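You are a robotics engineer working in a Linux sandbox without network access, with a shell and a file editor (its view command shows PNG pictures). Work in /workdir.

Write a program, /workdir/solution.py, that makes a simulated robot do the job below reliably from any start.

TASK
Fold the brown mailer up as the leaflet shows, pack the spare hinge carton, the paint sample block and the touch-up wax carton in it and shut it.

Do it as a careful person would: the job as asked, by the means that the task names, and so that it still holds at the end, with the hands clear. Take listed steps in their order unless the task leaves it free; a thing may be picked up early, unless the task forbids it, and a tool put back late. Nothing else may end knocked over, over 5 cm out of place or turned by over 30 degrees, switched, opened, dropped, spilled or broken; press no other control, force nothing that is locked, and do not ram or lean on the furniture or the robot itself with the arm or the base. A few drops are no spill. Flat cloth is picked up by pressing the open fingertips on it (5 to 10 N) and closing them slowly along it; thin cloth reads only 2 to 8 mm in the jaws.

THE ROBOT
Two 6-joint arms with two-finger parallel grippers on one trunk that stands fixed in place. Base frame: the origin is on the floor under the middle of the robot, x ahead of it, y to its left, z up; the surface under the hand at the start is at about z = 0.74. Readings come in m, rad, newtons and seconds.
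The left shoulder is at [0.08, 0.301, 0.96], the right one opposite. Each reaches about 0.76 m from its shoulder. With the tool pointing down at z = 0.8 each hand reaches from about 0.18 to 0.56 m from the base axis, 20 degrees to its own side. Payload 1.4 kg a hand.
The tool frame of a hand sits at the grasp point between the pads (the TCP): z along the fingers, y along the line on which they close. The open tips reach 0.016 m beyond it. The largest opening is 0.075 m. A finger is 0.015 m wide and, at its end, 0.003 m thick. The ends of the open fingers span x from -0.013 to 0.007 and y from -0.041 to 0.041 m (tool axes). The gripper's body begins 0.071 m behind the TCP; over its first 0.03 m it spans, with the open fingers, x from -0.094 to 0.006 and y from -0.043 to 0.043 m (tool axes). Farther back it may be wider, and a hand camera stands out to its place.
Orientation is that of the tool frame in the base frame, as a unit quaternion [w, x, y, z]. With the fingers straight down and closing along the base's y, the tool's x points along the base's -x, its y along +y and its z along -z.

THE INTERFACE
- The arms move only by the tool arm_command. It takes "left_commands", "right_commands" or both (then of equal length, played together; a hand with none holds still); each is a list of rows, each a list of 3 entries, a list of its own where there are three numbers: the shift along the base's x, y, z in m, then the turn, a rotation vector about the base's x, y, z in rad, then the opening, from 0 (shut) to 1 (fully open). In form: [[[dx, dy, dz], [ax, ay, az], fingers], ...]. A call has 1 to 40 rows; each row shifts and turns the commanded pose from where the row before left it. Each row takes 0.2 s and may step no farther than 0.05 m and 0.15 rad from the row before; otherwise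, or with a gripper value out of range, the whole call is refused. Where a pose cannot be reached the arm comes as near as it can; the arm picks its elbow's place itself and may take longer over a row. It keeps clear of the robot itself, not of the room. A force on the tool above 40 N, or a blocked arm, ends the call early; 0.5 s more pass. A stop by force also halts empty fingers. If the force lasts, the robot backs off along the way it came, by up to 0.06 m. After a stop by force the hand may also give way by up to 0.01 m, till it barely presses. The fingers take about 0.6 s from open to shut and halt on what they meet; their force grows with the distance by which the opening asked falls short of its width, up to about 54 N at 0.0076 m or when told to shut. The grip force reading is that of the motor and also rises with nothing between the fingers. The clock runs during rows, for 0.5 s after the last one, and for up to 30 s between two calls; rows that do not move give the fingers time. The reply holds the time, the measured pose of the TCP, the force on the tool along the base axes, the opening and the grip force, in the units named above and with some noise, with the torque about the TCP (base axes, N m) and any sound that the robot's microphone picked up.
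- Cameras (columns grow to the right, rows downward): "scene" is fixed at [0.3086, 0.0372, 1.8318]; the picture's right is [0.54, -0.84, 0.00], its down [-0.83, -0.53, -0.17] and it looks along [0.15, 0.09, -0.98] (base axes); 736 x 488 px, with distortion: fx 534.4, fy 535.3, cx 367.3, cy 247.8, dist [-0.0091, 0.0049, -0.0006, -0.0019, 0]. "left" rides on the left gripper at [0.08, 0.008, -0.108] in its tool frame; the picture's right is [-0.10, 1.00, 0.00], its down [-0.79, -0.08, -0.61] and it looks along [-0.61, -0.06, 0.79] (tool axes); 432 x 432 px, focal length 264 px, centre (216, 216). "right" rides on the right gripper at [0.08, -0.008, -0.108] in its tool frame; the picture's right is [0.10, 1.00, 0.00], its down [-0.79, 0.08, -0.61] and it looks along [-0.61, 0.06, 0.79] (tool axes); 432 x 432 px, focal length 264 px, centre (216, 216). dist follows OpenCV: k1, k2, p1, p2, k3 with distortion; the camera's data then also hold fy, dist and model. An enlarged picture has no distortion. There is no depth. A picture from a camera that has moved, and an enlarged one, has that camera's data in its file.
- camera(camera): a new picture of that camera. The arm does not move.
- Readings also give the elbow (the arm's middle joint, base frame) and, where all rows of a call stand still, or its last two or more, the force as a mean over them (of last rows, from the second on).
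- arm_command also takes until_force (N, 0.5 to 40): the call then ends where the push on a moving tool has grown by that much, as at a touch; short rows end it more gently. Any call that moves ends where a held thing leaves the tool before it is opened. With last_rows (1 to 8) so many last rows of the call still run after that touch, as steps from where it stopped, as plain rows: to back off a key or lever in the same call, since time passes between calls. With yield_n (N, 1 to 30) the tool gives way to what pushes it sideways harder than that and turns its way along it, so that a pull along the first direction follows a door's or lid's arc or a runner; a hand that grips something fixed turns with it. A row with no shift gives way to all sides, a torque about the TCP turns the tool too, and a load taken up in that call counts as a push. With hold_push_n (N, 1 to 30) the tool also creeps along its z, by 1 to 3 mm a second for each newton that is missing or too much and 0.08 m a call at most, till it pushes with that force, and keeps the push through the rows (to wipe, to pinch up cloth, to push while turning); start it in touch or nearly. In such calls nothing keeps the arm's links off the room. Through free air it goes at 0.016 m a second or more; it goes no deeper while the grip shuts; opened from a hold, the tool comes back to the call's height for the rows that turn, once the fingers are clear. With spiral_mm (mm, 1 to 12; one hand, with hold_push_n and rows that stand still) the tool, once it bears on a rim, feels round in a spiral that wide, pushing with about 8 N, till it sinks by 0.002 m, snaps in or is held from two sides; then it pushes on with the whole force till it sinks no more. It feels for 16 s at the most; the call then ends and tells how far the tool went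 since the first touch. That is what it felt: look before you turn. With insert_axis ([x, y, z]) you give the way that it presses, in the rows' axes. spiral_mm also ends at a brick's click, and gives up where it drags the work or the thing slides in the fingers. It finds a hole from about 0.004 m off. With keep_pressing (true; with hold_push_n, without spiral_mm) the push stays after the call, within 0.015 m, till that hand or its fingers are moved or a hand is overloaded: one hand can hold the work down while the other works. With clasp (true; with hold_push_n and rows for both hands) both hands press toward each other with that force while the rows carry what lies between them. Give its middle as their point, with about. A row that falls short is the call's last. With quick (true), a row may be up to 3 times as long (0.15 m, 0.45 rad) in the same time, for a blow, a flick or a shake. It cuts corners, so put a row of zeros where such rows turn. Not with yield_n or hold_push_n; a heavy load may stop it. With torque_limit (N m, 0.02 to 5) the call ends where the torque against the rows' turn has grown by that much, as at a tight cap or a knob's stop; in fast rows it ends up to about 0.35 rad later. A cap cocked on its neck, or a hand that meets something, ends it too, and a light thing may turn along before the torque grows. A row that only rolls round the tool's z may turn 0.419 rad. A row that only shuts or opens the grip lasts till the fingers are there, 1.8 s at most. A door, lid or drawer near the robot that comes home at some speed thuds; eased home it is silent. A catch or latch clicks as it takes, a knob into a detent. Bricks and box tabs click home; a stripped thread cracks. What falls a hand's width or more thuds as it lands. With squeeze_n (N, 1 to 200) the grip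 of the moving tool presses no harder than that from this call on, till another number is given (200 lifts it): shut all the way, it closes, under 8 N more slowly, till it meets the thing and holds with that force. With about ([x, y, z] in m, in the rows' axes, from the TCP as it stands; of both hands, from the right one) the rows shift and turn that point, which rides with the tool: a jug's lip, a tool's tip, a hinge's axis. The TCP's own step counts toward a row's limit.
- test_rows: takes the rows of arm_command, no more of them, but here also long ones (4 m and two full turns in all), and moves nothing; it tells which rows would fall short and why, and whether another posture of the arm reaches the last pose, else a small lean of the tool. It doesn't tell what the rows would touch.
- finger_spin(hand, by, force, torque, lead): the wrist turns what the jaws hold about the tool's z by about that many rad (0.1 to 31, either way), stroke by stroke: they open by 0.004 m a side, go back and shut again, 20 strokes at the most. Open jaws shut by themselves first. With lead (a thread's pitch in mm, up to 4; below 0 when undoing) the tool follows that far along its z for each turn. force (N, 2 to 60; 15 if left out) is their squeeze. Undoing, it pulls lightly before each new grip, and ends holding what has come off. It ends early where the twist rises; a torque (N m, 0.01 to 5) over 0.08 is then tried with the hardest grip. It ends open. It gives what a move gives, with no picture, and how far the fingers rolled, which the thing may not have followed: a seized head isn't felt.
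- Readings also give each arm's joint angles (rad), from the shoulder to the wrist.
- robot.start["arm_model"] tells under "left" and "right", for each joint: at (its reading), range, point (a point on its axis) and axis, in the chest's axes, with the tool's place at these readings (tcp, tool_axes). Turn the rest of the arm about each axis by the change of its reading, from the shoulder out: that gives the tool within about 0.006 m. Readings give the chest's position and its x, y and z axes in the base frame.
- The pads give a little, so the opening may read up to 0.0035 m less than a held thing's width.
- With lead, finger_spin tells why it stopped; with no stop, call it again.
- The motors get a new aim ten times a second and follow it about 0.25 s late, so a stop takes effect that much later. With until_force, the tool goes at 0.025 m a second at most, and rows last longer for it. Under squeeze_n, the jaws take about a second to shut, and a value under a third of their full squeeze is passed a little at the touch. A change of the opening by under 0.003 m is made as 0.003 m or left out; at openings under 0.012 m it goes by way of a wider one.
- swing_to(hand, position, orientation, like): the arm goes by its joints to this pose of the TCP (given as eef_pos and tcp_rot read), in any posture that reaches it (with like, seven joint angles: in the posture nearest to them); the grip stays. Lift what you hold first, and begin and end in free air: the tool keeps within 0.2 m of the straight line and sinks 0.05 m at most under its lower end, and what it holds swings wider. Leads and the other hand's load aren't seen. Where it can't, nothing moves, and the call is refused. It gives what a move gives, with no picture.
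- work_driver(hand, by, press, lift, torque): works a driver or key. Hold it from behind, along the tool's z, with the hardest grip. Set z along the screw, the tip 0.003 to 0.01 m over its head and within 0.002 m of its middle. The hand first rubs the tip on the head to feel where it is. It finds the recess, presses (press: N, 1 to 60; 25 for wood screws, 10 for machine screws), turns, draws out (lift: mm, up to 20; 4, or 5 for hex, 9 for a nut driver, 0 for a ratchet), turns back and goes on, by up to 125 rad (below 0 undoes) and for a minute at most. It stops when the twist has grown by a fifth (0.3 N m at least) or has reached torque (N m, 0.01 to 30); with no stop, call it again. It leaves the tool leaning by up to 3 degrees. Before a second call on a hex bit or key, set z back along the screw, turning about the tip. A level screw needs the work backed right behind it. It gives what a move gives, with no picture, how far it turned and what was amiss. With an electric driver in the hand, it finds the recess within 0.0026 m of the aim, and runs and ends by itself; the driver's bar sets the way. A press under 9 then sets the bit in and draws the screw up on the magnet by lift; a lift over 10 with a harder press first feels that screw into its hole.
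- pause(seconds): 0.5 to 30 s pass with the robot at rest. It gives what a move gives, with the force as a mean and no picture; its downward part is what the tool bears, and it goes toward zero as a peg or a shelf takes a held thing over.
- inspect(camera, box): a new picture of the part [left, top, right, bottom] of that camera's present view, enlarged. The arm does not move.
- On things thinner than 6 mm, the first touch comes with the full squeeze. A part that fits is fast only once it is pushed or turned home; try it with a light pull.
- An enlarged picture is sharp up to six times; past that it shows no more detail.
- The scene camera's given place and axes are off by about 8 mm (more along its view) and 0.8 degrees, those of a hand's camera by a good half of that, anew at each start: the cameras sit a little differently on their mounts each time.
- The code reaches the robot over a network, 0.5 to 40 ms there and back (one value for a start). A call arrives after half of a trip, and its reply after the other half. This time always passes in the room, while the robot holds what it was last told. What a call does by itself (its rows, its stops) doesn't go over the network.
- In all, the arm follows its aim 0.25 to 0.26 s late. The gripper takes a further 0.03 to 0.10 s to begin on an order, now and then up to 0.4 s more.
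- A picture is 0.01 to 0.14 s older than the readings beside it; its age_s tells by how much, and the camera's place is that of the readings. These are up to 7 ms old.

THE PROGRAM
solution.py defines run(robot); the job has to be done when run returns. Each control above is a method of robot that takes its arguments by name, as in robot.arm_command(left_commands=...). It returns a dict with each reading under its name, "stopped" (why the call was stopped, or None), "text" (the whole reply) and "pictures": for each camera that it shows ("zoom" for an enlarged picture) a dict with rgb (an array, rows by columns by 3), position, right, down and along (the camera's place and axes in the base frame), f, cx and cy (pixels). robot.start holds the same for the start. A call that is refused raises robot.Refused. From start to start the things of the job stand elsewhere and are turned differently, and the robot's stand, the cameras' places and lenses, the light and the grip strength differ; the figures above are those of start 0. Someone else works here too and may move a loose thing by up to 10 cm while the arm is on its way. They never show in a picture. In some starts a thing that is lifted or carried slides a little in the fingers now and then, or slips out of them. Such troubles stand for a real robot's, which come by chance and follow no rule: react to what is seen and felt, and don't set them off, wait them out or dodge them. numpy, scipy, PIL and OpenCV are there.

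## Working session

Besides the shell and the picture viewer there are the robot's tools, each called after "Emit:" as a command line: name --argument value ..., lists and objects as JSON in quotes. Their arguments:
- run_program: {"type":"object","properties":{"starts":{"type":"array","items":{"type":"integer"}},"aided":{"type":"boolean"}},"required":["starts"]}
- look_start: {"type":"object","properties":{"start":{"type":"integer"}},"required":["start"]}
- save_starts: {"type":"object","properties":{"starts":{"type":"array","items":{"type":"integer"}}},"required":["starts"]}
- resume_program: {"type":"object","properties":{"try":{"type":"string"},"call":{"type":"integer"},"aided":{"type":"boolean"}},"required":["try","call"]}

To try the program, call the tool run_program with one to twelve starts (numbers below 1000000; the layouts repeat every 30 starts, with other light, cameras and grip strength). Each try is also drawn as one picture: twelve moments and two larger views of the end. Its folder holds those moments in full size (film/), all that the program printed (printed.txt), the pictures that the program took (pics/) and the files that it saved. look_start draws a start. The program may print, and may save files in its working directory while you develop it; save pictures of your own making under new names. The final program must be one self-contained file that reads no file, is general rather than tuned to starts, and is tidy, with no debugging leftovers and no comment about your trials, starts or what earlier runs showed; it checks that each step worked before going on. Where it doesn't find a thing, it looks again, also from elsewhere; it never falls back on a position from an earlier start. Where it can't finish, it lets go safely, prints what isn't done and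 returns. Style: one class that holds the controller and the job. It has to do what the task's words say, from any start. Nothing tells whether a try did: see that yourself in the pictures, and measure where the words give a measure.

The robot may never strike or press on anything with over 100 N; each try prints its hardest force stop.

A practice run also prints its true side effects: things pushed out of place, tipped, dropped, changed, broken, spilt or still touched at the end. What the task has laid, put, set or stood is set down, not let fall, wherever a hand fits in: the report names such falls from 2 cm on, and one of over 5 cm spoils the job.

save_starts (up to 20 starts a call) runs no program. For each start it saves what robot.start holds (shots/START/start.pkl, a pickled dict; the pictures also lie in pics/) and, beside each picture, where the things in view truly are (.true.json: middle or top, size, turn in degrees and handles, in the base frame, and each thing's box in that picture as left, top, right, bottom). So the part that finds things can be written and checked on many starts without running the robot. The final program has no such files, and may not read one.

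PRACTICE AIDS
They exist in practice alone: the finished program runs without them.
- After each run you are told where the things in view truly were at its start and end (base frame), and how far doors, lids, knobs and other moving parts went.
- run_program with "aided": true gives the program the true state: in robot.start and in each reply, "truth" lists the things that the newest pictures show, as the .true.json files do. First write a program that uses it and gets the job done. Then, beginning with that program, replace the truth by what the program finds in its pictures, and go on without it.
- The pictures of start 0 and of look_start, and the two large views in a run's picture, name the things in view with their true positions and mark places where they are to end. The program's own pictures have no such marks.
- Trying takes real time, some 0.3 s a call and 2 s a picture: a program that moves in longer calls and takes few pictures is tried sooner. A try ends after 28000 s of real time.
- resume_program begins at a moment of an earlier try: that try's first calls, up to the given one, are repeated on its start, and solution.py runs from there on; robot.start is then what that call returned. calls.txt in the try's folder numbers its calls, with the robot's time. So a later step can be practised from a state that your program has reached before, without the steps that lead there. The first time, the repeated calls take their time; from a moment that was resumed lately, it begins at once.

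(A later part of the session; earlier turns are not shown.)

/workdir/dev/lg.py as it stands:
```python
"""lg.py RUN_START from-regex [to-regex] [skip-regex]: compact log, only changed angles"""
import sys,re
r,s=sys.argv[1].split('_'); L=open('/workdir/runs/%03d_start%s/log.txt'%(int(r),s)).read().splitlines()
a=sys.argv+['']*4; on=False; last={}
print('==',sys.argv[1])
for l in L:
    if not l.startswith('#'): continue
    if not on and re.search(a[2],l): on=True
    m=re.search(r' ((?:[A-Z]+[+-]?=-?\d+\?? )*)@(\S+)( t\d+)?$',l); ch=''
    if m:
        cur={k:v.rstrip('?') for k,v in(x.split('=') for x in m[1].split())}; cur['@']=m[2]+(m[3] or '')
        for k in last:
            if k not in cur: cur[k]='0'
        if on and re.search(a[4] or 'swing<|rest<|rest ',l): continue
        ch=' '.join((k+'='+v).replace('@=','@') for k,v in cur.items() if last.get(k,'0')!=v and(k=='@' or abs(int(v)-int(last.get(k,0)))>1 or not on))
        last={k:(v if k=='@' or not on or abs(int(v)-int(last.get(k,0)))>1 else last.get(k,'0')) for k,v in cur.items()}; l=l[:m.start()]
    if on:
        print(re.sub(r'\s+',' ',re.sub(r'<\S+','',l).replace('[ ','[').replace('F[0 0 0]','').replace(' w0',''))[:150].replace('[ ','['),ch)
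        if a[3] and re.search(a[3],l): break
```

```bash
cd /workdir; cat src/sides.py src/goods.py
```

```text
    # ---- Folding the ears and the side walls; the lid lies farthest away ----

    def hold_base(self, h):
        """Holds the mailer down with the fingertips inside it."""
        U, V, s, P = self.frame(h)
        p = P(s * 0.042, -0.012, CARD)
        self.swing(h, p - 0.036 * V + 0.1 * Z + 0.015 * s * U, stance(s * U, 20, 20), 0)
        load = self.track(h, [to(p + 0.025 * Z - 0.009 * V + 0.004 * s * U), to(p + 0.006 * Z - 0.002 * V, rows=3)], level=True, speed=0.02)
        self.move({h: [to(p, force=load - 3 * Z, rows=2), to(force=load - 17 * Z, rows=3)]})
        self.holder = h, 'base'

    def leave_base(self, h):
        U, V, s, _ = self.frame(h)
        self.move({h: to(R=stance(s * U, 23, 20), rows=2)})
        self.shift(h, 0.025 * Z - 0.009 * V + 0.006 * s * U, 0.075 * Z - 0.027 * V + 0.025 * s * U, speed=0.02)
        self.stand_by(h)

    def stand_by(self, h):
        self.move({h: to(*self.post(h))}, 0.04, 0.14)

    def fold_ear(self, h, wall):
        """Overfolds the ear of the front or back wall on the side of hand h. The other hand holds the base."""
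        U, V, s, P = self.frame(h)
        name, back = f'{wall} ear{SIDE[h]}', wall == 'back'
        d, inward = s * U, -V if back else V

        def behind(angle, force, gap=0.0):
            r, t = cos(angle) * d + sin(angle) * inward, cos(angle) * inward - sin(angle) * d
            if back:
                R = stance(d, np.interp(angle, [0, 75, 110, 170], [45, 40, 38, 10]), np.interp(angle, [0, 45, 90, 120], [0, 15, 38, 52]),
                           s * np.interp(angle, [0, 60, 110, 140], [20, 38, 38, 20]))
            else:
                R = stance(d, np.interp(angle, [0, 75, 110, 150], [35, 40, 40, 36]), np.interp(angle, [0, 45, 110, 160], [28, 25, 2, -10]),
                           s * np.interp(angle, [0, 45, 90, 150], [72, 65, 42, 58]))
            hinge = P(s * 0.1, 0, 0.022) - np.interp(angle, [90, 170], [0.0635, 0.066]) * inward
            radius = np.interp(angle, [100, 150], [0.036, 0.042])
            return to(hinge + radius * r - (CARD / 2 + gap) * t - corner(R, t), R, 0, force * t)

        first = min(self.fold(name), 70)
        start, last = behind(first, 0, 0.02), 175 if not back else 154 if first > 60 else 146
        self.move({h: [to(start.p + 0.06 * d + 0.08 * Z, start.R, 0), to(start.p + 0.05 * d + 0.01 * Z), start]}, 0.03, 0.14)
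        angles = np.linspace(first, last, round((last - first) / 13.5) + 1)
        self.track(h, [behind(a, 2 * min(1, (a - first) / 25)) for a in angles], limit=4, gain=0.5)
        if back:
            self.pause(10)
        self.move({h: [behind(145, 1.8), behind(130, 1.2), behind(110, 0.6), behind(90, 0), behind(80, 0, 0.008)]}, 0.008, wait=1)
        p = self.arms[h].goal.p
        self.move({h: [to(p + 0.04 * d + 0.01 * Z), to(p + 0.06 * d + 0.08 * Z - 0.03 * V)]}, 0.03)
        self.stand_by(h)
        self.expect(name, 88, 7)
        self.expect(wall, 78, 6)

    def grip_front(self, h):
        """Pinches the front wall from above."""
        U, V, s, P = self.frame(h)
        r = polar(-V, self.fold('front'))[0]
        p = P(s * 0.04, -0.0615, 0) + 0.042 * r
        self.swing(h, p + 0.07 * Z, lean(-V, np.clip(90 - self.fold('front'), 2, 8), s * U), 0.04)
        self.move({h: [to(p), to(width=0, rows=6)]}, 0.015, squeeze_n=15)

    def set_front(self, h, angle):
        """Sets the mailer down by its pinched front wall and leaves that wall at this angle."""
        U, V, s, P = self.frame(h)
        p = P(s * 0.04, -0.0615, 0) + 0.042 * polar(-V, angle)[0]
        self.move({h: [to(p + 0.004 * Z, lean(-V, 90 - angle, s * U)), to(p, force=-4 * Z, rows=4)]}, 0.015, wait=1)
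        self.move({h: [to(width=0.035, rows=4), to(p + 0.07 * Z)]}, 0.015)
        self.expect('front', angle, 3)
        self.doubt[[0, 1, 3]] = 0.005, 0.005, 2

    def set_back(self, h, angle):
        """Takes the lid by its wing and leaves the back wall at this angle. The other hand holds the base."""
        start = self.on_wing(h, 0, 0.045, 0.06)
        self.move({h: [start, self.on_wing(h, 0, 0.045), to(width=0, rows=6)]}, 0.02, squeeze_n=10)
        self.expect('back', angle, 4)
        self.move({h: [self.on_wing(h, 0, 0), to(rows=2), to(width=0.03, rows=4), self.on_wing(h, 0, 0.03, 0.06)]}, 0.008)
        self.stand_by(h)

    def behind_side(self, h, angle, force, width=0.0, push=0.0, gap=0.0):
        """The inner finger behind the side flap: up to 90 degrees it raises the whole flap, then its outer half."""
        U, _, s, P = self.frame(h)
        d, over = s * U, max(angle - 90, 0)
        hinge, radius = (P(s * 0.1015, -0.012, 0.067), 0.044) if over else (P(s * 0.1032, -0.012, CARD / 2), 0.112)
        (r, t), R = polar(d, angle), stance(d, 55 - min(angle, 60) / 6 - over / 5, min(angle, 60) / 6 + over / 7)
        p = hinge + radius * r - (0.004 + gap) * t
        return to(p + width / 2 * R[:, 1] * np.sign(R[:, 1] @ d), R, width, force * t - push * r)

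    def raise_side(self, h):
        """Tips the mailer by its front wall, gets under the flat side flap and bends it up."""
        U, _, s, P = self.frame(h)
        o = other(h)
        self.grip_front(o)
        self.move({o: [to(P(-s * 0.04, -0.0615, 0.042)), to(P(-s * 0.04, -0.058, 0.075))]}, 0.01, wait=2)
        self.slip_under(h, P(s * 0.2377, -0.02, 0), s * U, 0.02, 0.006)
        self.set_front(o, UPRIGHT)
        self.hold_base(o)
        self.move({h: [self.behind_side(h, a, 2 * min(1, a / 18)) for a in range(6, 91, 12)]}, 0.012, wait=2)
        self.move({h: [self.behind_side(h, 70, 1), self.behind_side(h, 50, 0), self.behind_side(h, 35, 0, gap=0.012)]}, 0.012)
        self.shift(h, 0.07 * s * U + 0.02 * Z, 0.08 * Z)
        self.stand_by(h)
        self.expect('outer' + SIDE[h], 42, 12)
        self.expect('back', self.fold('back'), 6)

    def roll_side(self, h):
        """Raises the outer wall with the inner finger and rolls the top and the inner wall over the ears."""
        U, _, s, P = self.frame(h)
        d, first = s * U, self.fold('outer' + SIDE[h])

        def astride(u, z, width, tilt, force):
            R = stance(d, tilt, 20)
            return to(P(s * u, -0.012, z) - width / 2 * R[:, 1] * np.sign(R[:, 1] @ d), R, width, force)

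        if self.fold('top' + SIDE[h]) + self.fold('inner' + SIDE[h]) < 45:
            start = self.behind_side(h, first, 0, 0.03, gap=0.02)
            self.move({h: [to(start.p + 0.08 * d + 0.06 * Z, start.R, 0.03), to(start.p + 0.05 * d), start]}, 0.03)
            self.move({h: [self.behind_side(h, a, min(2, (a - first) / 10), 0.05, max(a - 60, 0) / 30)
                           for a in np.linspace(first, 90, 6)]}, 0.012, wait=1)
            self.move({h: [self.behind_side(h, 90 + a, 2 + a / 30, min(0.07, 0.05 + 0.0004 * a))
                           for a in range(10, 71, 10)]}, 0.008, wait=2)
        else:
            self.move({h: [astride(0.21, 0.07, 0.07, 50, 0 * d), astride(0.17, 0.035, 0.07, 50, 0 * d)]})
            self.move({h: astride(0.13, 0.042, 0.07, 44, -3 * d)}, 0.006)
        self.move({h: [astride(0.12, 0.045, 0.066, 26, -3 * d - 3 * Z), astride(0.112, 0.045, 0.054, 15, -3 * d - 4 * Z),
                       astride(0.105, 0.045, 0.042, 5, -2 * d - 5 * Z)]}, 0.005, 0.06, wait=2)
        self.move({h: astride(0.105, 0.035, 0.037, 0, -2 * d - 6 * Z)}, 0.003, wait=2)

    def lock_side(self, h):
        """Pinches the double wall flat and slides the grip down it, so that the tabs drop into their slots."""
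        U, _, s, P = self.frame(h)
        d = s * U

        def astride(z, width, tilt, force=0, rows=3):
            R = stance(d, tilt, 20)
            p = P(s * (0.105 - (0.066 - z) * sin(tilt) / cos(tilt)), -0.012, z)
            return to(p - width / 2 * R[:, 1] * np.sign(R[:, 1] @ d), R, width, -force * Z, rows)

        self.move({h: [astride(0.025, 0.038, -8, 3, 5), astride(0.018, 0.036, -14, 2, 5)]}, wait=1, squeeze_n=200)
        self.move({h: [astride(0.018, 0.028, -12), astride(0.018, 0.02, -8), astride(0.018, 0.014, -4),
                       to(astride(0.018, 0.01, 0).p, stance(d, 0, 20), 0, rows=4)]}, wait=3)
        for force in (8, 14, 22):
            self.move({h: to(force=-force * Z, rows=4)}, wait=2, squeeze_n=5)
        self.move({h: [to(width=0.03, force=-8 * Z, rows=3), to(rows=3), to(P(s * 0.1, -0.03, 0.1))]}, 0.02, squeeze_n=200)
        self.stand_by(h)
        for name, angle, doubt in (('outer', 90, 6), ('top', 85, 4), ('inner', 95, 8), ('front ear', 90, 2), ('back ear', 90, 2)):
            self.expect(name + SIDE[h], angle, doubt)
        for name in ('front', 'back'):
            self.expect(name, 88, 3)
        self.doubt[[0, 1, 3]] = 0.006, 0.006, 3

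    def post(self, h):
        """The pose beside the mailer from which a hand's camera sees it well."""
        U, _, s, P = self.frame(h)
        return P(s * 0.23, -0.08, 0.16), stance(s * U, 38, 12)

    def hold_rim(self, h, v=-0.012):
        """Presses on the double wall's top with the flank of the fingers, which also seats its tabs."""
        U, _, s, P = self.frame(h)
        R = stance(s * U, 55, 22)
        p = P(s * 0.097, v, 0.076) + 0.018 * R[:, 2]
        self.move({h: [to(p + 0.022 * Z + 0.04 * s * U, R, 0), to(p + 0.018 * Z)]})
        self.track(h, [to(p + 0.012 * Z), to(p + 0.006 * Z)], level=True)
        self.move({h: [to(p, force=-8 * Z, rows=4), to(force=-20 * Z, rows=4)]}, wait=2, behind=0.018)
        self.holder = h, 'rim'

    def leave_rim(self, h):
        self.move({h: [to(rows=4), to(self.arms[h].goal.p + 0.032 * Z)]}, 0.015, behind=0.018)
        self.stand_by(h)
        self.doubt[[0, 1, 3]] = np.maximum(self.doubt[[0, 1, 3]], [0.003, 0.003, 1])
    # ---- Handling the things to pack ----

    def seek_goods(self, name):
        """Looks all over the table for a thing: with the scene camera, then with the hands' cameras."""
        self.rest(*HANDS)
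        whole = self.view('scene')
        for y in (0.35, -0.35, 0):
            found = self.spot_goods(whole, name, np.array([0.45, y]), 0.36)
            found = found and self.spot_goods(self.view('scene', found[0], 0.12), name, found[0], 0.03)
            if found:
                return found
        for h in HANDS[::-1] if name == WAX else HANDS:
            for x, y in ((0.27, 0.5), (0.38, 0.5), (0.48, 0.45), (0.5, 0.3), (0.38, 0.25), (0.28, 0.22)):
                p = x * X + y * outward(h) + (TABLE + 0.18) * Z
                self.swing(h, p, lean(X, 0, -X), 0)
                found = self.spot_goods(self.view(h), name, p, 0.22)
                if found:
                    return found
            self.rest(h)
        raise RuntimeError(f'the {name} is not found')

    def grasps(self, h, place, yaw, leans=(18,), ways=1):
        """The poses in which hand h can take a thing across its width, a little off its middle."""
        shoulder = self.arms[h].points[0]
        for angle in leans:
            for x in sorted((heading(yaw), -heading(yaw)), key=lambda x: x @ (place - shoulder))[:ways]:
                p, R = place + 0.015 * x + 0.006 * Z, lean(x, angle, x)
                if self.free_air(p, R, 0) and all(self.posture(h, p + z * Z, R, 0.03) is not None for z in (0, 0.09)):
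                    yield p, R

    def pull(self, h, name):
        """Drags a thing that lies too near or too far to be grasped, with the fingertips on its top."""
        (place, yaw), rng = self.goods[name], self.rng
        self.goods[name] = None
        step = 0.07 * unit(0.42 * (X + outward(h)) + TABLE * Z - place)
        for angle in np.linspace(0, 50, 1500):
            R = lean(heading(rng.uniform(0, 360)), angle, heading(rng.uniform(0, 360)))
            p = place + rng.uniform(-0.025, 0.025) * heading(yaw) + GOODS[name][2] * Z
            if p[0] > 0.225 and self.free_air(p, R, 0.01) and all(
                    self.posture(h, p + d, R, 0.05) is not None for d in (0.06 * Z, 0, step, step + 0.06 * Z)):
                break
        else:
            raise RuntimeError(f'the {name} is out of reach')
        self.swing(h, p + 0.06 * Z, R, 0)
        self.press(h, p, R, -3 * Z)
        self.move({h: [to(force=1.5 * unit(step) - 3 * Z, rows=2), to(p + step, force=1.5 * unit(step) - 3 * Z)]}, 0.01, wait=2)
        self.shift(h, 0.06 * Z)

    def pick(self, name, leans=(18,), ways=1):
        """Grasps a thing where it is seen to lie. Returns the hand."""
        for _ in range(6):
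            place, yaw = self.goods[name] = self.goods.get(name) or self.seek_goods(name)
            h = 'left' if place[1] > 0 else 'right'
            p, R = next(self.grasps(h, place, yaw, leans, ways), (None, None))
            if p is None:
                return None
            self.swing(h, p + 0.09 * Z, R, OPEN)
            load = self.track(h, [to(rows=2)])
            seen = self.goods[name] = self.spot_goods(self.view(h), name, place, 0.12)
            if not seen or np.linalg.norm(seen[0] - place) > 0.012 or abs(wrap(seen[1] - yaw, 180)) > 8:
                continue
            Q = turn(Z, wrap(seen[1] - yaw, 180))
            p, R = seen[0] + Q @ (p - place), Q @ R
            load = self.track(h, [to(p + 0.035 * Z, R)], load, speed=0.02)
            self.move({h: [to(p, force=load), to(width=0, force=load, rows=6)]}, 0.012, wait=3, squeeze_n=8)
            if self.holds(h, name):
                return h
            self.goods[name] = None
            self.move({h: [to(width=OPEN, rows=4), to(p + 0.09 * Z)]})
        raise RuntimeError(f'the {name} could not be grasped')

    def holds(self, h, name):
        return abs(self.width(h) - GOODS[name][1] + 0.001) < 0.005

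    def parking(self, h, name):
        """Free places at the table's side, the best first, each with a yaw at which a thing can be grasped there."""
        taken = [found[0] for n, found in self.goods.items() if found and n != name]
        spots = []
        for x, skew in itertools.product(np.arange(max(0.28, self.table.near + 0.05), 0.62, 0.02), (0, 25, -25, 50, -50)):
            place = x * X + 0.45 * outward(h) + TABLE * Z
            ray = place - self.arms[h].points[0]
            if all(np.linalg.norm(place - p) > 0.1 for p in taken):
                cost = abs(x - np.clip(self.goods[name][0][0], 0.34, 0.52)) + abs(skew) / 300
                spots.append((cost, place, math.degrees(math.atan2(ray[1], ray[0])) + skew))
        return (s[1:] for s in sorted(spots, key=lambda s: s[0])
                if all(any(self.grasps(h, s[1] + slack * X, s[2])) for slack in (-0.02, 0.015)))

    def parked(self, name):
        """Whether a thing lies out of the mailer's way, where it can be grasped for packing."""
        place, yaw = self.goods[name] = self.goods.get(name) or self.seek_goods(name)
        return abs(place[1]) > 0.425 and any(self.grasps('left' if place[1] > 0 else 'right', place, yaw))

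    def park(self, name):
        """Sets a thing aside, or drags it to where it can be grasped."""
        h = self.pick(name, (18, 8, 28, 0, 36, -10), 2)
        if not (h and self.set_aside(h, name)):
            self.pull('left' if self.goods[name][0][1] > 0 else 'right', name)

    def set_down(self, h, name, *path):
        """Lowers the held thing along a path of the fingertips, and lets go at its end."""
        load = self.track(h, [to(p) for p in path[:-1]], speed=0.02)
        self.move({h: to(path[-1], force=load - Z)}, 0.008, wait=1)
        if self.tip(h)[2] > path[-1][2] + 0.008:
            load = self.track(h, [to(path[-1] + 0.025 * Z)] * 2, load, gain=0.9)
            self.move({h: to(path[-1], force=load - Z)}, 0.008, wait=1)
        self.carried = None
        self.move({h: to(width=GOODS[name][1] + 0.009, force=load - Z, rows=4)}, wait=1)

    def pack(self, name):
        """Lays a thing into the mailer, lengthwise from front to back."""
        h = self.pick(name)
        if h is None:
            return self.park(name)
        (_, V, s, P), x = self.frame(h), self.arms[h].goal.R[:, 0]
        angle = wrap(self.box[3] - 90 - math.degrees(math.atan2(x[1], x[0])))
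        path = self.route(h, name, np.maximum(P(s * 0.21, -0.01, 0), [0.405, -1, 0]), (angle, angle - 360 * np.sign(angle)))
        if path is None:
            return self.set_aside(h, name)
        u, tilt = SLOTS[name]
        if name == WAX and len(self.spans) == 2:
            u = (self.spans[HINGE][0] + self.spans[PAINT][1]) / 2
        p, up = P(u, -0.009, CARD + 0.006 + GOODS[name][1] / 2 * abs(sin(tilt))), turn(V, -tilt / 2) @ Z - 0.15 * V
        self.bring(h, name, path)
        self.bring(h, name, [to(P(s * 0.17, -0.035, 0.092)), to(p + 0.083 * up, turn(V, -tilt) @ path[-1].R)], 0.03)
        self.doubt[[0, 1, 3]] = 0.004, 0.004, 2
        self.set_down(h, name, p + 0.07 * up, p + 0.024 * up, p)
        self.shift(h, 0.03 * up, 0.07 * up, speed=0.02)
        self.stand_by(h)

    def route(self, h, name, spot, angles):
        """Poses that carry the held thing low over the table to spot, turned by one of the angles, or None."""
        grip, place = self.arms[h].goal, self.goods[name][0]
        others = [found[0] for n, found in self.goods.items() if found and n != name]
        for angle, bow in itertools.product(angles, (0, 0.08)):
            ks = np.linspace(0, 1, 9)
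            line = [place + k * (spot - place) + bow * min(1, 5 * k, 2 - 2 * k) * X for k in ks]
            height = 0.028 if any(np.linalg.norm(p - q) < 0.1 for p in line for q in others) else 0.016
            path = [to(p + turn(Z, k * angle) @ (grip.p - place) + height * Z, turn(Z, k * angle) @ grip.R) for k, p in zip(ks, line)]
            if self.reachable(h, path + [to(path[-1].p + 0.07 * Z, path[-1].R)]):
                return path
        return None

    def bring(self, h, name, path, speed=0.02):
        self.goods[name], self.carried = None, name
        self.move({h: path}, speed)
        if not self.holds(h, name):
            raise RuntimeError(f'the {name} slipped out')

    def packed(self, name):
        """Whether a thing is seen inside the mailer. Notes its least and its greatest u."""
        length, width, height = GOODS[name]
        for camera in ('scene', *HANDS):
            if camera in HANDS:
                U, _, s, P = self.frame(camera)
                R = stance(s * U, 25, 5)
                self.swing(camera, P(s * 0.11, -0.1, 0.3) - R @ EYE, R)
            view = self.view(camera, self.place(0, 0, height), 0.13)
            if camera in HANDS:
                self.stand_by(camera)
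            colour = self.coloured(view, name) * (name != WAX or view.shade > np.median(view.shade) - 0.15)
            inside = self.plan(view, colour, self.place(0, 0, CARD + height), 191, 0.001, self.box[3])[40:151] > 0.5
            for step, size in ((cv2.MORPH_CLOSE, 7), (cv2.MORPH_OPEN, 9)):
                inside = cv2.morphologyEx(inside.astype(np.uint8), step, np.ones((size, size)))
            for left, _, across, _, area in sorted(cv2.connectedComponentsWithStats(inside)[2][1:], key=lambda blob: -blob[4])[:1]:
                if area > 0.25e6 * length * width:
                    self.spans[name] = np.array([left, left + across]) / 1000 - 0.095
                    return True
        return False

    def set_aside(self, h, name):
        """Carries the held thing to the table's side; lets go of it and returns False if there is no way."""
        for spot, yaw in self.parking(h, name):
            angle = wrap(yaw - self.goods[name][1], 180)
            path = self.route(h, name, spot, (angle, angle - 180 * np.sign(angle)))
            if path:
                self.bring(h, name, path)
                self.set_down(h, name, *(np.r_[path[-1].p[:2], TABLE + z] for z in (0.018, 0.006)))
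                self.shift(h, 0.08 * Z)
                self.goods[name] = self.spot_goods(self.view(h), name, spot, 0.05)
                return True
        self.move({h: [to(width=OPEN, rows=4), to(self.arms[h].goal.p + 0.09 * Z)]})
        return False
```

```bash
cd /workdir; python3 dev/lg.py 128_19 "TROUBLE shut" "END" "retreat<" | head -60; python3 dev/lg.py 128_26 "TROUBLE shut" "END" "retreat<" | head -50
```

```text
== 128_19
#668 TROUBLE shut the lid the right hand is blocked track 
#683 LOOK42 slr s338 3s 1,0/-0.4 T-:90(95) I-:90(85) | L=4 TF=99 T-=95 @388,-7/-97
#684 SNAP shut the lid 
#684 TRY shut the lid 
#684 TRY fold the left wing 
#684 TRY turn the mailer 
#685 swing r e[-2 5 2] w38  @388,39/-94
#686 carry r e[8 -3 27] w13  T+=95
#687 carry r e[-20 4 28]  
#688 carry r e[0 6 -3] w38  TF=79 W+=87 L=0
#689 rest r e[-3 2 -2] w38  
#690 rest r e[-1 6 -2] w38  BW=89 L=-10 TF=54 W+=82 @155,-688/136 t24
#693 TROUBLE fold the left wing the mailer is not seen look 
#709 TROUBLE shut the lid the mailer is not seen look 
#725 SETBACK ^^^^^^^^^^^^^ 
#769 END @143,-667/136
== 128_26
#646 TROUBLE shut the lid the right hand is blocked track 
#661 LOOK39 slr s343 3s 0,2/-0.6 T-:90(95) | TF=102 T-=95 @373,-60/-98 L=0
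#662 SNAP shut the lid 
#662 TRY shut the lid 
#662 TRY fold the left wing 
#662 TRY turn the mailer 
#663 swing r e[-3 4 -1] w38  L=3 @374,-29/-93
#664 carry r e[-1 0 -4] w3  FW=89 @377,-34/-98 t2
#665 carry r e[-4 -2 -3] w3  @399,9/-93
#666 carry r e[2 6 -1] w38  @399,10/-93
#667 rest r e[-2 1 1] w38  
#668 rest r e[2 1 2] w38  L=-3 @399,9/-93
#670 LOOK40 sl s202 0s 1,1/0.3 T-:90(94) I-:90(86) | 
#671 SNAP turn the mailer 
#671 TRY turn the mailer 
#672 swing r e[1 5 1] w38  L=2 @401,19/-91
#673 carry r e[-1 3 -3] w3  @397,19/-92 t1
#674 carry r e[-3 5 -3] w3  @398,-2/-92
#675 carry r e[-1 5 -2] w38  
#676 rest r e[-4 2 -2] w38  
#677 rest r e[1 2 0] w38  BW=89 L=-3 W+=86 @398,-3/-92
#679 LOOK41 sl s199 0s 0,1/0.0 T-:90(94) I-:90(86) W+:90(86) | 
#680 SNAP turn the mailer 
#681 swing r e[-2 -5 -2] w38  
#682 swing r e[-4 -3 -3] w45  
#683 track r e[-6 -4 -4] w45  
#684 hold_front r e[2 3 0] F[0 0 -12] w3  @399,-3/-92
#686 LOOK42 sl s165 0s 0,1/0.0 T-:90(94) I-:90(86) W+:90(86) | 
#687 swing l e[0 0 -2] w60  
#688 track l e[-7 1 -2] w60  
#689 track l e[-2 -2 -3] F[1 -1 0] w60  
#690 track l e[1 1 -1] F[1 0 0] w60  
#691 track l e[2 0 0] F[1 -1 0] w60  W-=85
#692 track l e[-1 -2 0] F[1 -1 0] w60  W-=95
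#693 track l e[1 -1 1] F[1 -1 0] w60  W-=102
#694 track l e[0 -2 1] F[1 -2 0] w60  W-=110
#695 track l e[0 -2 2] F[1 -1 1] w57  W-=119
#696 track l e[5 -1 5] F[2 -1 1] w54  W-=130
#697 track l e[6 0 6] F[2 -1 0] w51  W-=137
#698 track l e[6 1 4] F[2 -1 0] w47  L=-5 W-=145
#699 track l e[4 2 1] F[1 0 0] w42  W-=149
#700 track l e[3 2 0] F[1 0 0] w37  L=-7 W-=154
#701 flatten_wing l e[0 1 -5] w8  L=-2 W-=172
#702 flatten_wing l e[4 0 1] w60  W-=93
#703 shift l e[1 0 -2] w60  
#704 swing l e[-1 -2 2] w60  
#706 LOOK43 sl s167 1s 1,1/0.1 T-:90(94) I-:90(86) W+:90(86) | 
#707 SNAP fold the left wing 
#708 leave_front r e[6 4 6] w35  Traceback (most recent call last):
  File "/workdir/dev/lg.py", line 18, in <module>
    print(re.sub(r'\s+',' ',re.sub(r'<\S+','',l).replace('[ ','[').replace('F[0 0 0]','').replace(' w0',''))[:150].replace('[ ','['),ch)
    ~~~~~^^^^^^^^^^^^^^^^^^^^^^^^^^^^^^^^^^^^^^^^^^^^^^^^^^^^^^^^^^^^^^^^^^^^^^^^^^^^^^^^^^^^^^^^^^^^^^^^^^^^^^^^^^^^^^^^^^^^^^^^^^^^^^^
BrokenPipeError: [Errno 32] Broken pipe
```

```bash
cd /workdir; python3 dev/lg.py 128_16 "TROUBLE shut" "END" "retreat<|track<flatten|rest<" | head -90; python3 dev/lg.py 128_14 "TRY fold the flap" "SNAP" | head -40
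```

```text
== 128_16
#575 TROUBLE shut the lid the right hand is blocked track 
#590 LOOK31 slr s313 3s 1,1/-0.3 T-:90(95) I-:90(84) | L=3 TF=98 T-=95 I-=84 @395,5/-95
#591 SNAP shut the lid 
#591 TRY shut the lid 
#591 TRY fold the left wing 
#591 TRY turn the mailer 
#592 swing r e[-6 -1 -4] w37  @392,59/-94
#593 carry r e[6 -4 26] w17  
#594 carry r e[-13 0 28]  @395,60/-93
#595 carry r e[3 5 -2] w38  @396,60/-93
#600 LOOK32 sl s154 6s 2,1/0.5 T-:90(95) I-:90(84) | BW=89 L=-2
#601 SNAP turn the mailer 
#601 TRY turn the mailer 
#602 swing r e[-2 -1 -1] w38  @384,137/-91
#603 carry r e[2 -1 12] w19  @384,138/-91
#604 carry r e[-1 6 5]  @371,117/-72
#605 carry r e[-1 5 -2] w38  
#610 LOOK33 sl s136 6s 1,2/-0.2 BW:92(90) T-:90(95) I-:90(84) | L=3
#611 SNAP turn the mailer 
#611 TRY turn the mailer 
#612 swing r e[0 -4 1] w38  @369,127/-72
#613 carry r e[-1 1 -2] w3  FW=89 @365,126/-72 t1
#614 carry r e[-1 3 -1] w3  @404,19/-88
#615 carry r e[4 2 -3] w38  @403,19/-88
#619 LOOK34 sl s182 0s -1,0/-0.4 BW:87(90) L:1(-3) T-:90(95) I-:90(84) | L=-3 @404,19/-87
#620 SNAP turn the mailer 
#621 swing r e[-1 -1 1] w38  
#622 swing r e[0 -2 0] w45  
#623 track r e[-5 -4 -6] w45  
#624 hold_front r e[2 3 3] F[0 0 -11] w3  
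#626 LOOK35 sl s166 0s 0,0/-0.6 BW:87(90) L:1(-3) T-:90(95) I-:90(85) | 
#627 swing l e[-3 0 -3] w60  
#641 flatten_wing l e[-1 0 -5] w7  L=-1 W-=172
#642 flatten_wing l e[2 0 -1] w60  FW=91 W-=94
#643 shift l e[1 -3 -1] w60  L=-3
#644 swing l e[1 -1 3] w60  
#646 LOOK36 sl s161 1s 0,0/-0.4 BW:87(89) L:1(-3) T-:90(95) I-:90(85) | 
#647 SNAP fold the left wing 
#648 leave_front r e[10 4 3] w35  
#649 swing r e[3 0 0] w35  
#650 swing l e[-6 3 -4] w45  
#651 track l e[-7 3 -4] w45  
#652 hold_front l e[4 -3 4] F[0 0 -12] w3  @404,19/-88
#653 swing r e[1 -2 -1] w55  
#654 track r e[2 2 1] w55  
#655 track r e[-5 -3 -3] w55  
#656 track r e[-1 2 2] w55  TF=100
#657 track r e[1 4 1] F[1 0 -1] w55  TF=108 L=0
#658 track r e[2 3 2] F[1 0 -1] w50  TF=113
#659 track r e[-2 -1 -4] F[1 -1 -2] w46  L=2 TF=123
#660 track r e[2 -2 -3] F[1 -1 -3] w40  TF=130
#661 track r e[3 -1 -5] F[0 -1 -2] w33  L=-5 TF=143
#662 track r e[-11 -7 -12] F[0 -1 -2] w33  L=11 @404,18/-88
#663 track r e[-4 -8 -9] F[0 -1 -1] w33  L=16
#664 track r e[1 -8 -4] w33  L=19
#665 leave_front l e[10 -6 7] w35  L=17 TF=145 W-=91 @406,20/-92
#666 swing l e[4 0 1] w35  BW=91 @406,20/-91
#667 track r e[0 -6 -1] w33  L=26 TF=142 @406,20/-91 t1
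#668 track r e[0 -2 0] F[0 1 0] w33  L=36 @403,23/-90
#669 track r e[1 -1 -1] F[0 1 0] w33  L=44 TF=144
#670 track r e[0 1 0] F[0 1 0] w33  L=52 @403,24/-90
#671 track r e[3 1 7] F[0 1 0] w33  
#672 track r e[4 3 8] F[0 1 -1] w33  L=58
#673 track r e[5 4 10] F[0 1 -1] w33  L=60
#674 track r e[4 5 9] F[0 1 -2] w33  TF=142
#675 track r e[2 4 5] F[0 1 -3] w33  L=64
#677 LOOK37 sl s127 2s 0,0/0.2 BW:87(91) L:70(64) TF:117(141) W-:97(91) T-:90(95) I-:90(85) | 
#678 swing l e[1 1 1]  L=67 TF=140 @402,24/-90
#679 track l e[-1 3 2]  
#680 track l e[0 2 -2] F[0 -1 -1]  
#681 STOP stopped in row 7 (right hand): the held thing left the tool; the commanded pose is now the measured one [0.379, 0.609, 0.0, 1.719, 0.609, 1. 
#682 touch_lid l e[-5 1 -8] F[-1 -1 -4]  L=75 TF=136
#683 draw_out r e[6 7 6] w33  TF=101 @404,23/-88
#684 swing r e[0 0 -3] w33  
#685 press_lid l e[-3 1 -5] F[-1 0 -3]  L=77
#686 press_lid l e[-5 5 -13] F[-1 0 -6]  L=87 TF=99
#687 press_lid l e[-1 6 -10] F[0 0 -8]  FW=89 L=91
#688 press_lid l e[1 5 -5] F[0 0 -12]  
#689 press_lid l e[1 5 -4] F[0 0 -20]  
#691 press_lid l e[3 3 -5]  L=70 TF=103
#692 stand_by l e[7 0 1]  
#695 LOOK38 slr s228 2s -1,0/-0.3 BW:87(91) L:76(70) TF:99(103) W-:98(91) T-:90(95) I-:90(85) | 
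#696 SNAP shut the lid 
#696 TRY shut the lid 
#697 swing l e[-4 2 2]  
#698 track l e[-2 2 2]  
#699 track l e[1 2 -1] F[0 -1 -1]  
#700 touch_lid l e[-5 4 -12] F[-1 -1 -4]  L=78 TF=99
#701 press_lid l e[-4 3 -10] F[-1 0 -3]  L=81
== 128_14
#574 TRY fold the flap 
#576 track r e[0 0 -2] w68  
#577 track r e[-2 -2 -3] w68  
#578 crease_flap r e[-5 2 -2] F[0 0 1] w2  BW=87 L=-4 TF=33 @407,-15/-92
#579 track r e[-3 1 3] F[2 0 0] w2  
#580 track r e[-1 1 3] F[4 0 -1] w2  L=-8 TF=45
#581 track r e[2 2 4] F[5 0 -3] w2  L=-13 TF=57
#582 track r e[6 2 4] F[5 0 -3] w2  L=-19 TF=70
#583 track r e[5 1 5] F[4 0 -3] w2  BW=85 L=-23 TF=81
#584 track r e[3 2 7] F[2 -1 -3] w2  L=-27 TF=92
#585 track r e[3 3 9] F[1 -1 -3] w2  L=-32 TF=102
#586 track r e[4 2 10] F[0 -2 -3] w2  L=-38 TF=114
#587 STOP stopped in row 2 (right hand): the arm was blocked; the commanded pose is now the measured one [0.524, 0.422, 0.0, 2.286, -0.105, 0.846, -0. 
#588 STOP stopped in row 2 (right hand): the arm was blocked; the commanded pose is now the measured one [0.522, 0.422, 0.0, 2.286, -0.106, 0.845, -0. 
#589 STOP stopped in row 2 (right hand): the arm was blocked; the commanded pose is now the measured one [0.524, 0.421, 0.0, 2.286, -0.106, 0.845, -0. 
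#589 track r e[3 5 14] F[-1 -2 -4] w2  BW=87 L=-44 TF=125
#589 TROUBLE fold the flap stopped in row 2 (right hand): the arm was blocked; the commanded pose is now the measured one send 
#590 retreat r e[1 0 6] w14  L=-34 TF=113
#591 retreat r e[1 -2 -1] w14  BW=91 TF=71 @407,-16/-92
#592 retreat r e[0 -3 0] w14  
#593 retreat r e[3 -6 9] w14  L=-17 @406,-16/-92
#594 retreat l e[-2 0 -6] w15  
#595 retreat l e[6 -2 1] w15  
#596 retreat l e[3 -2 1] w15  
#597 retreat l e[-1 0 -6] w15  
#604 LOOK34 slr s354 3s 1,0/-0.5 | 
#605 SNAP fold the flap 
```

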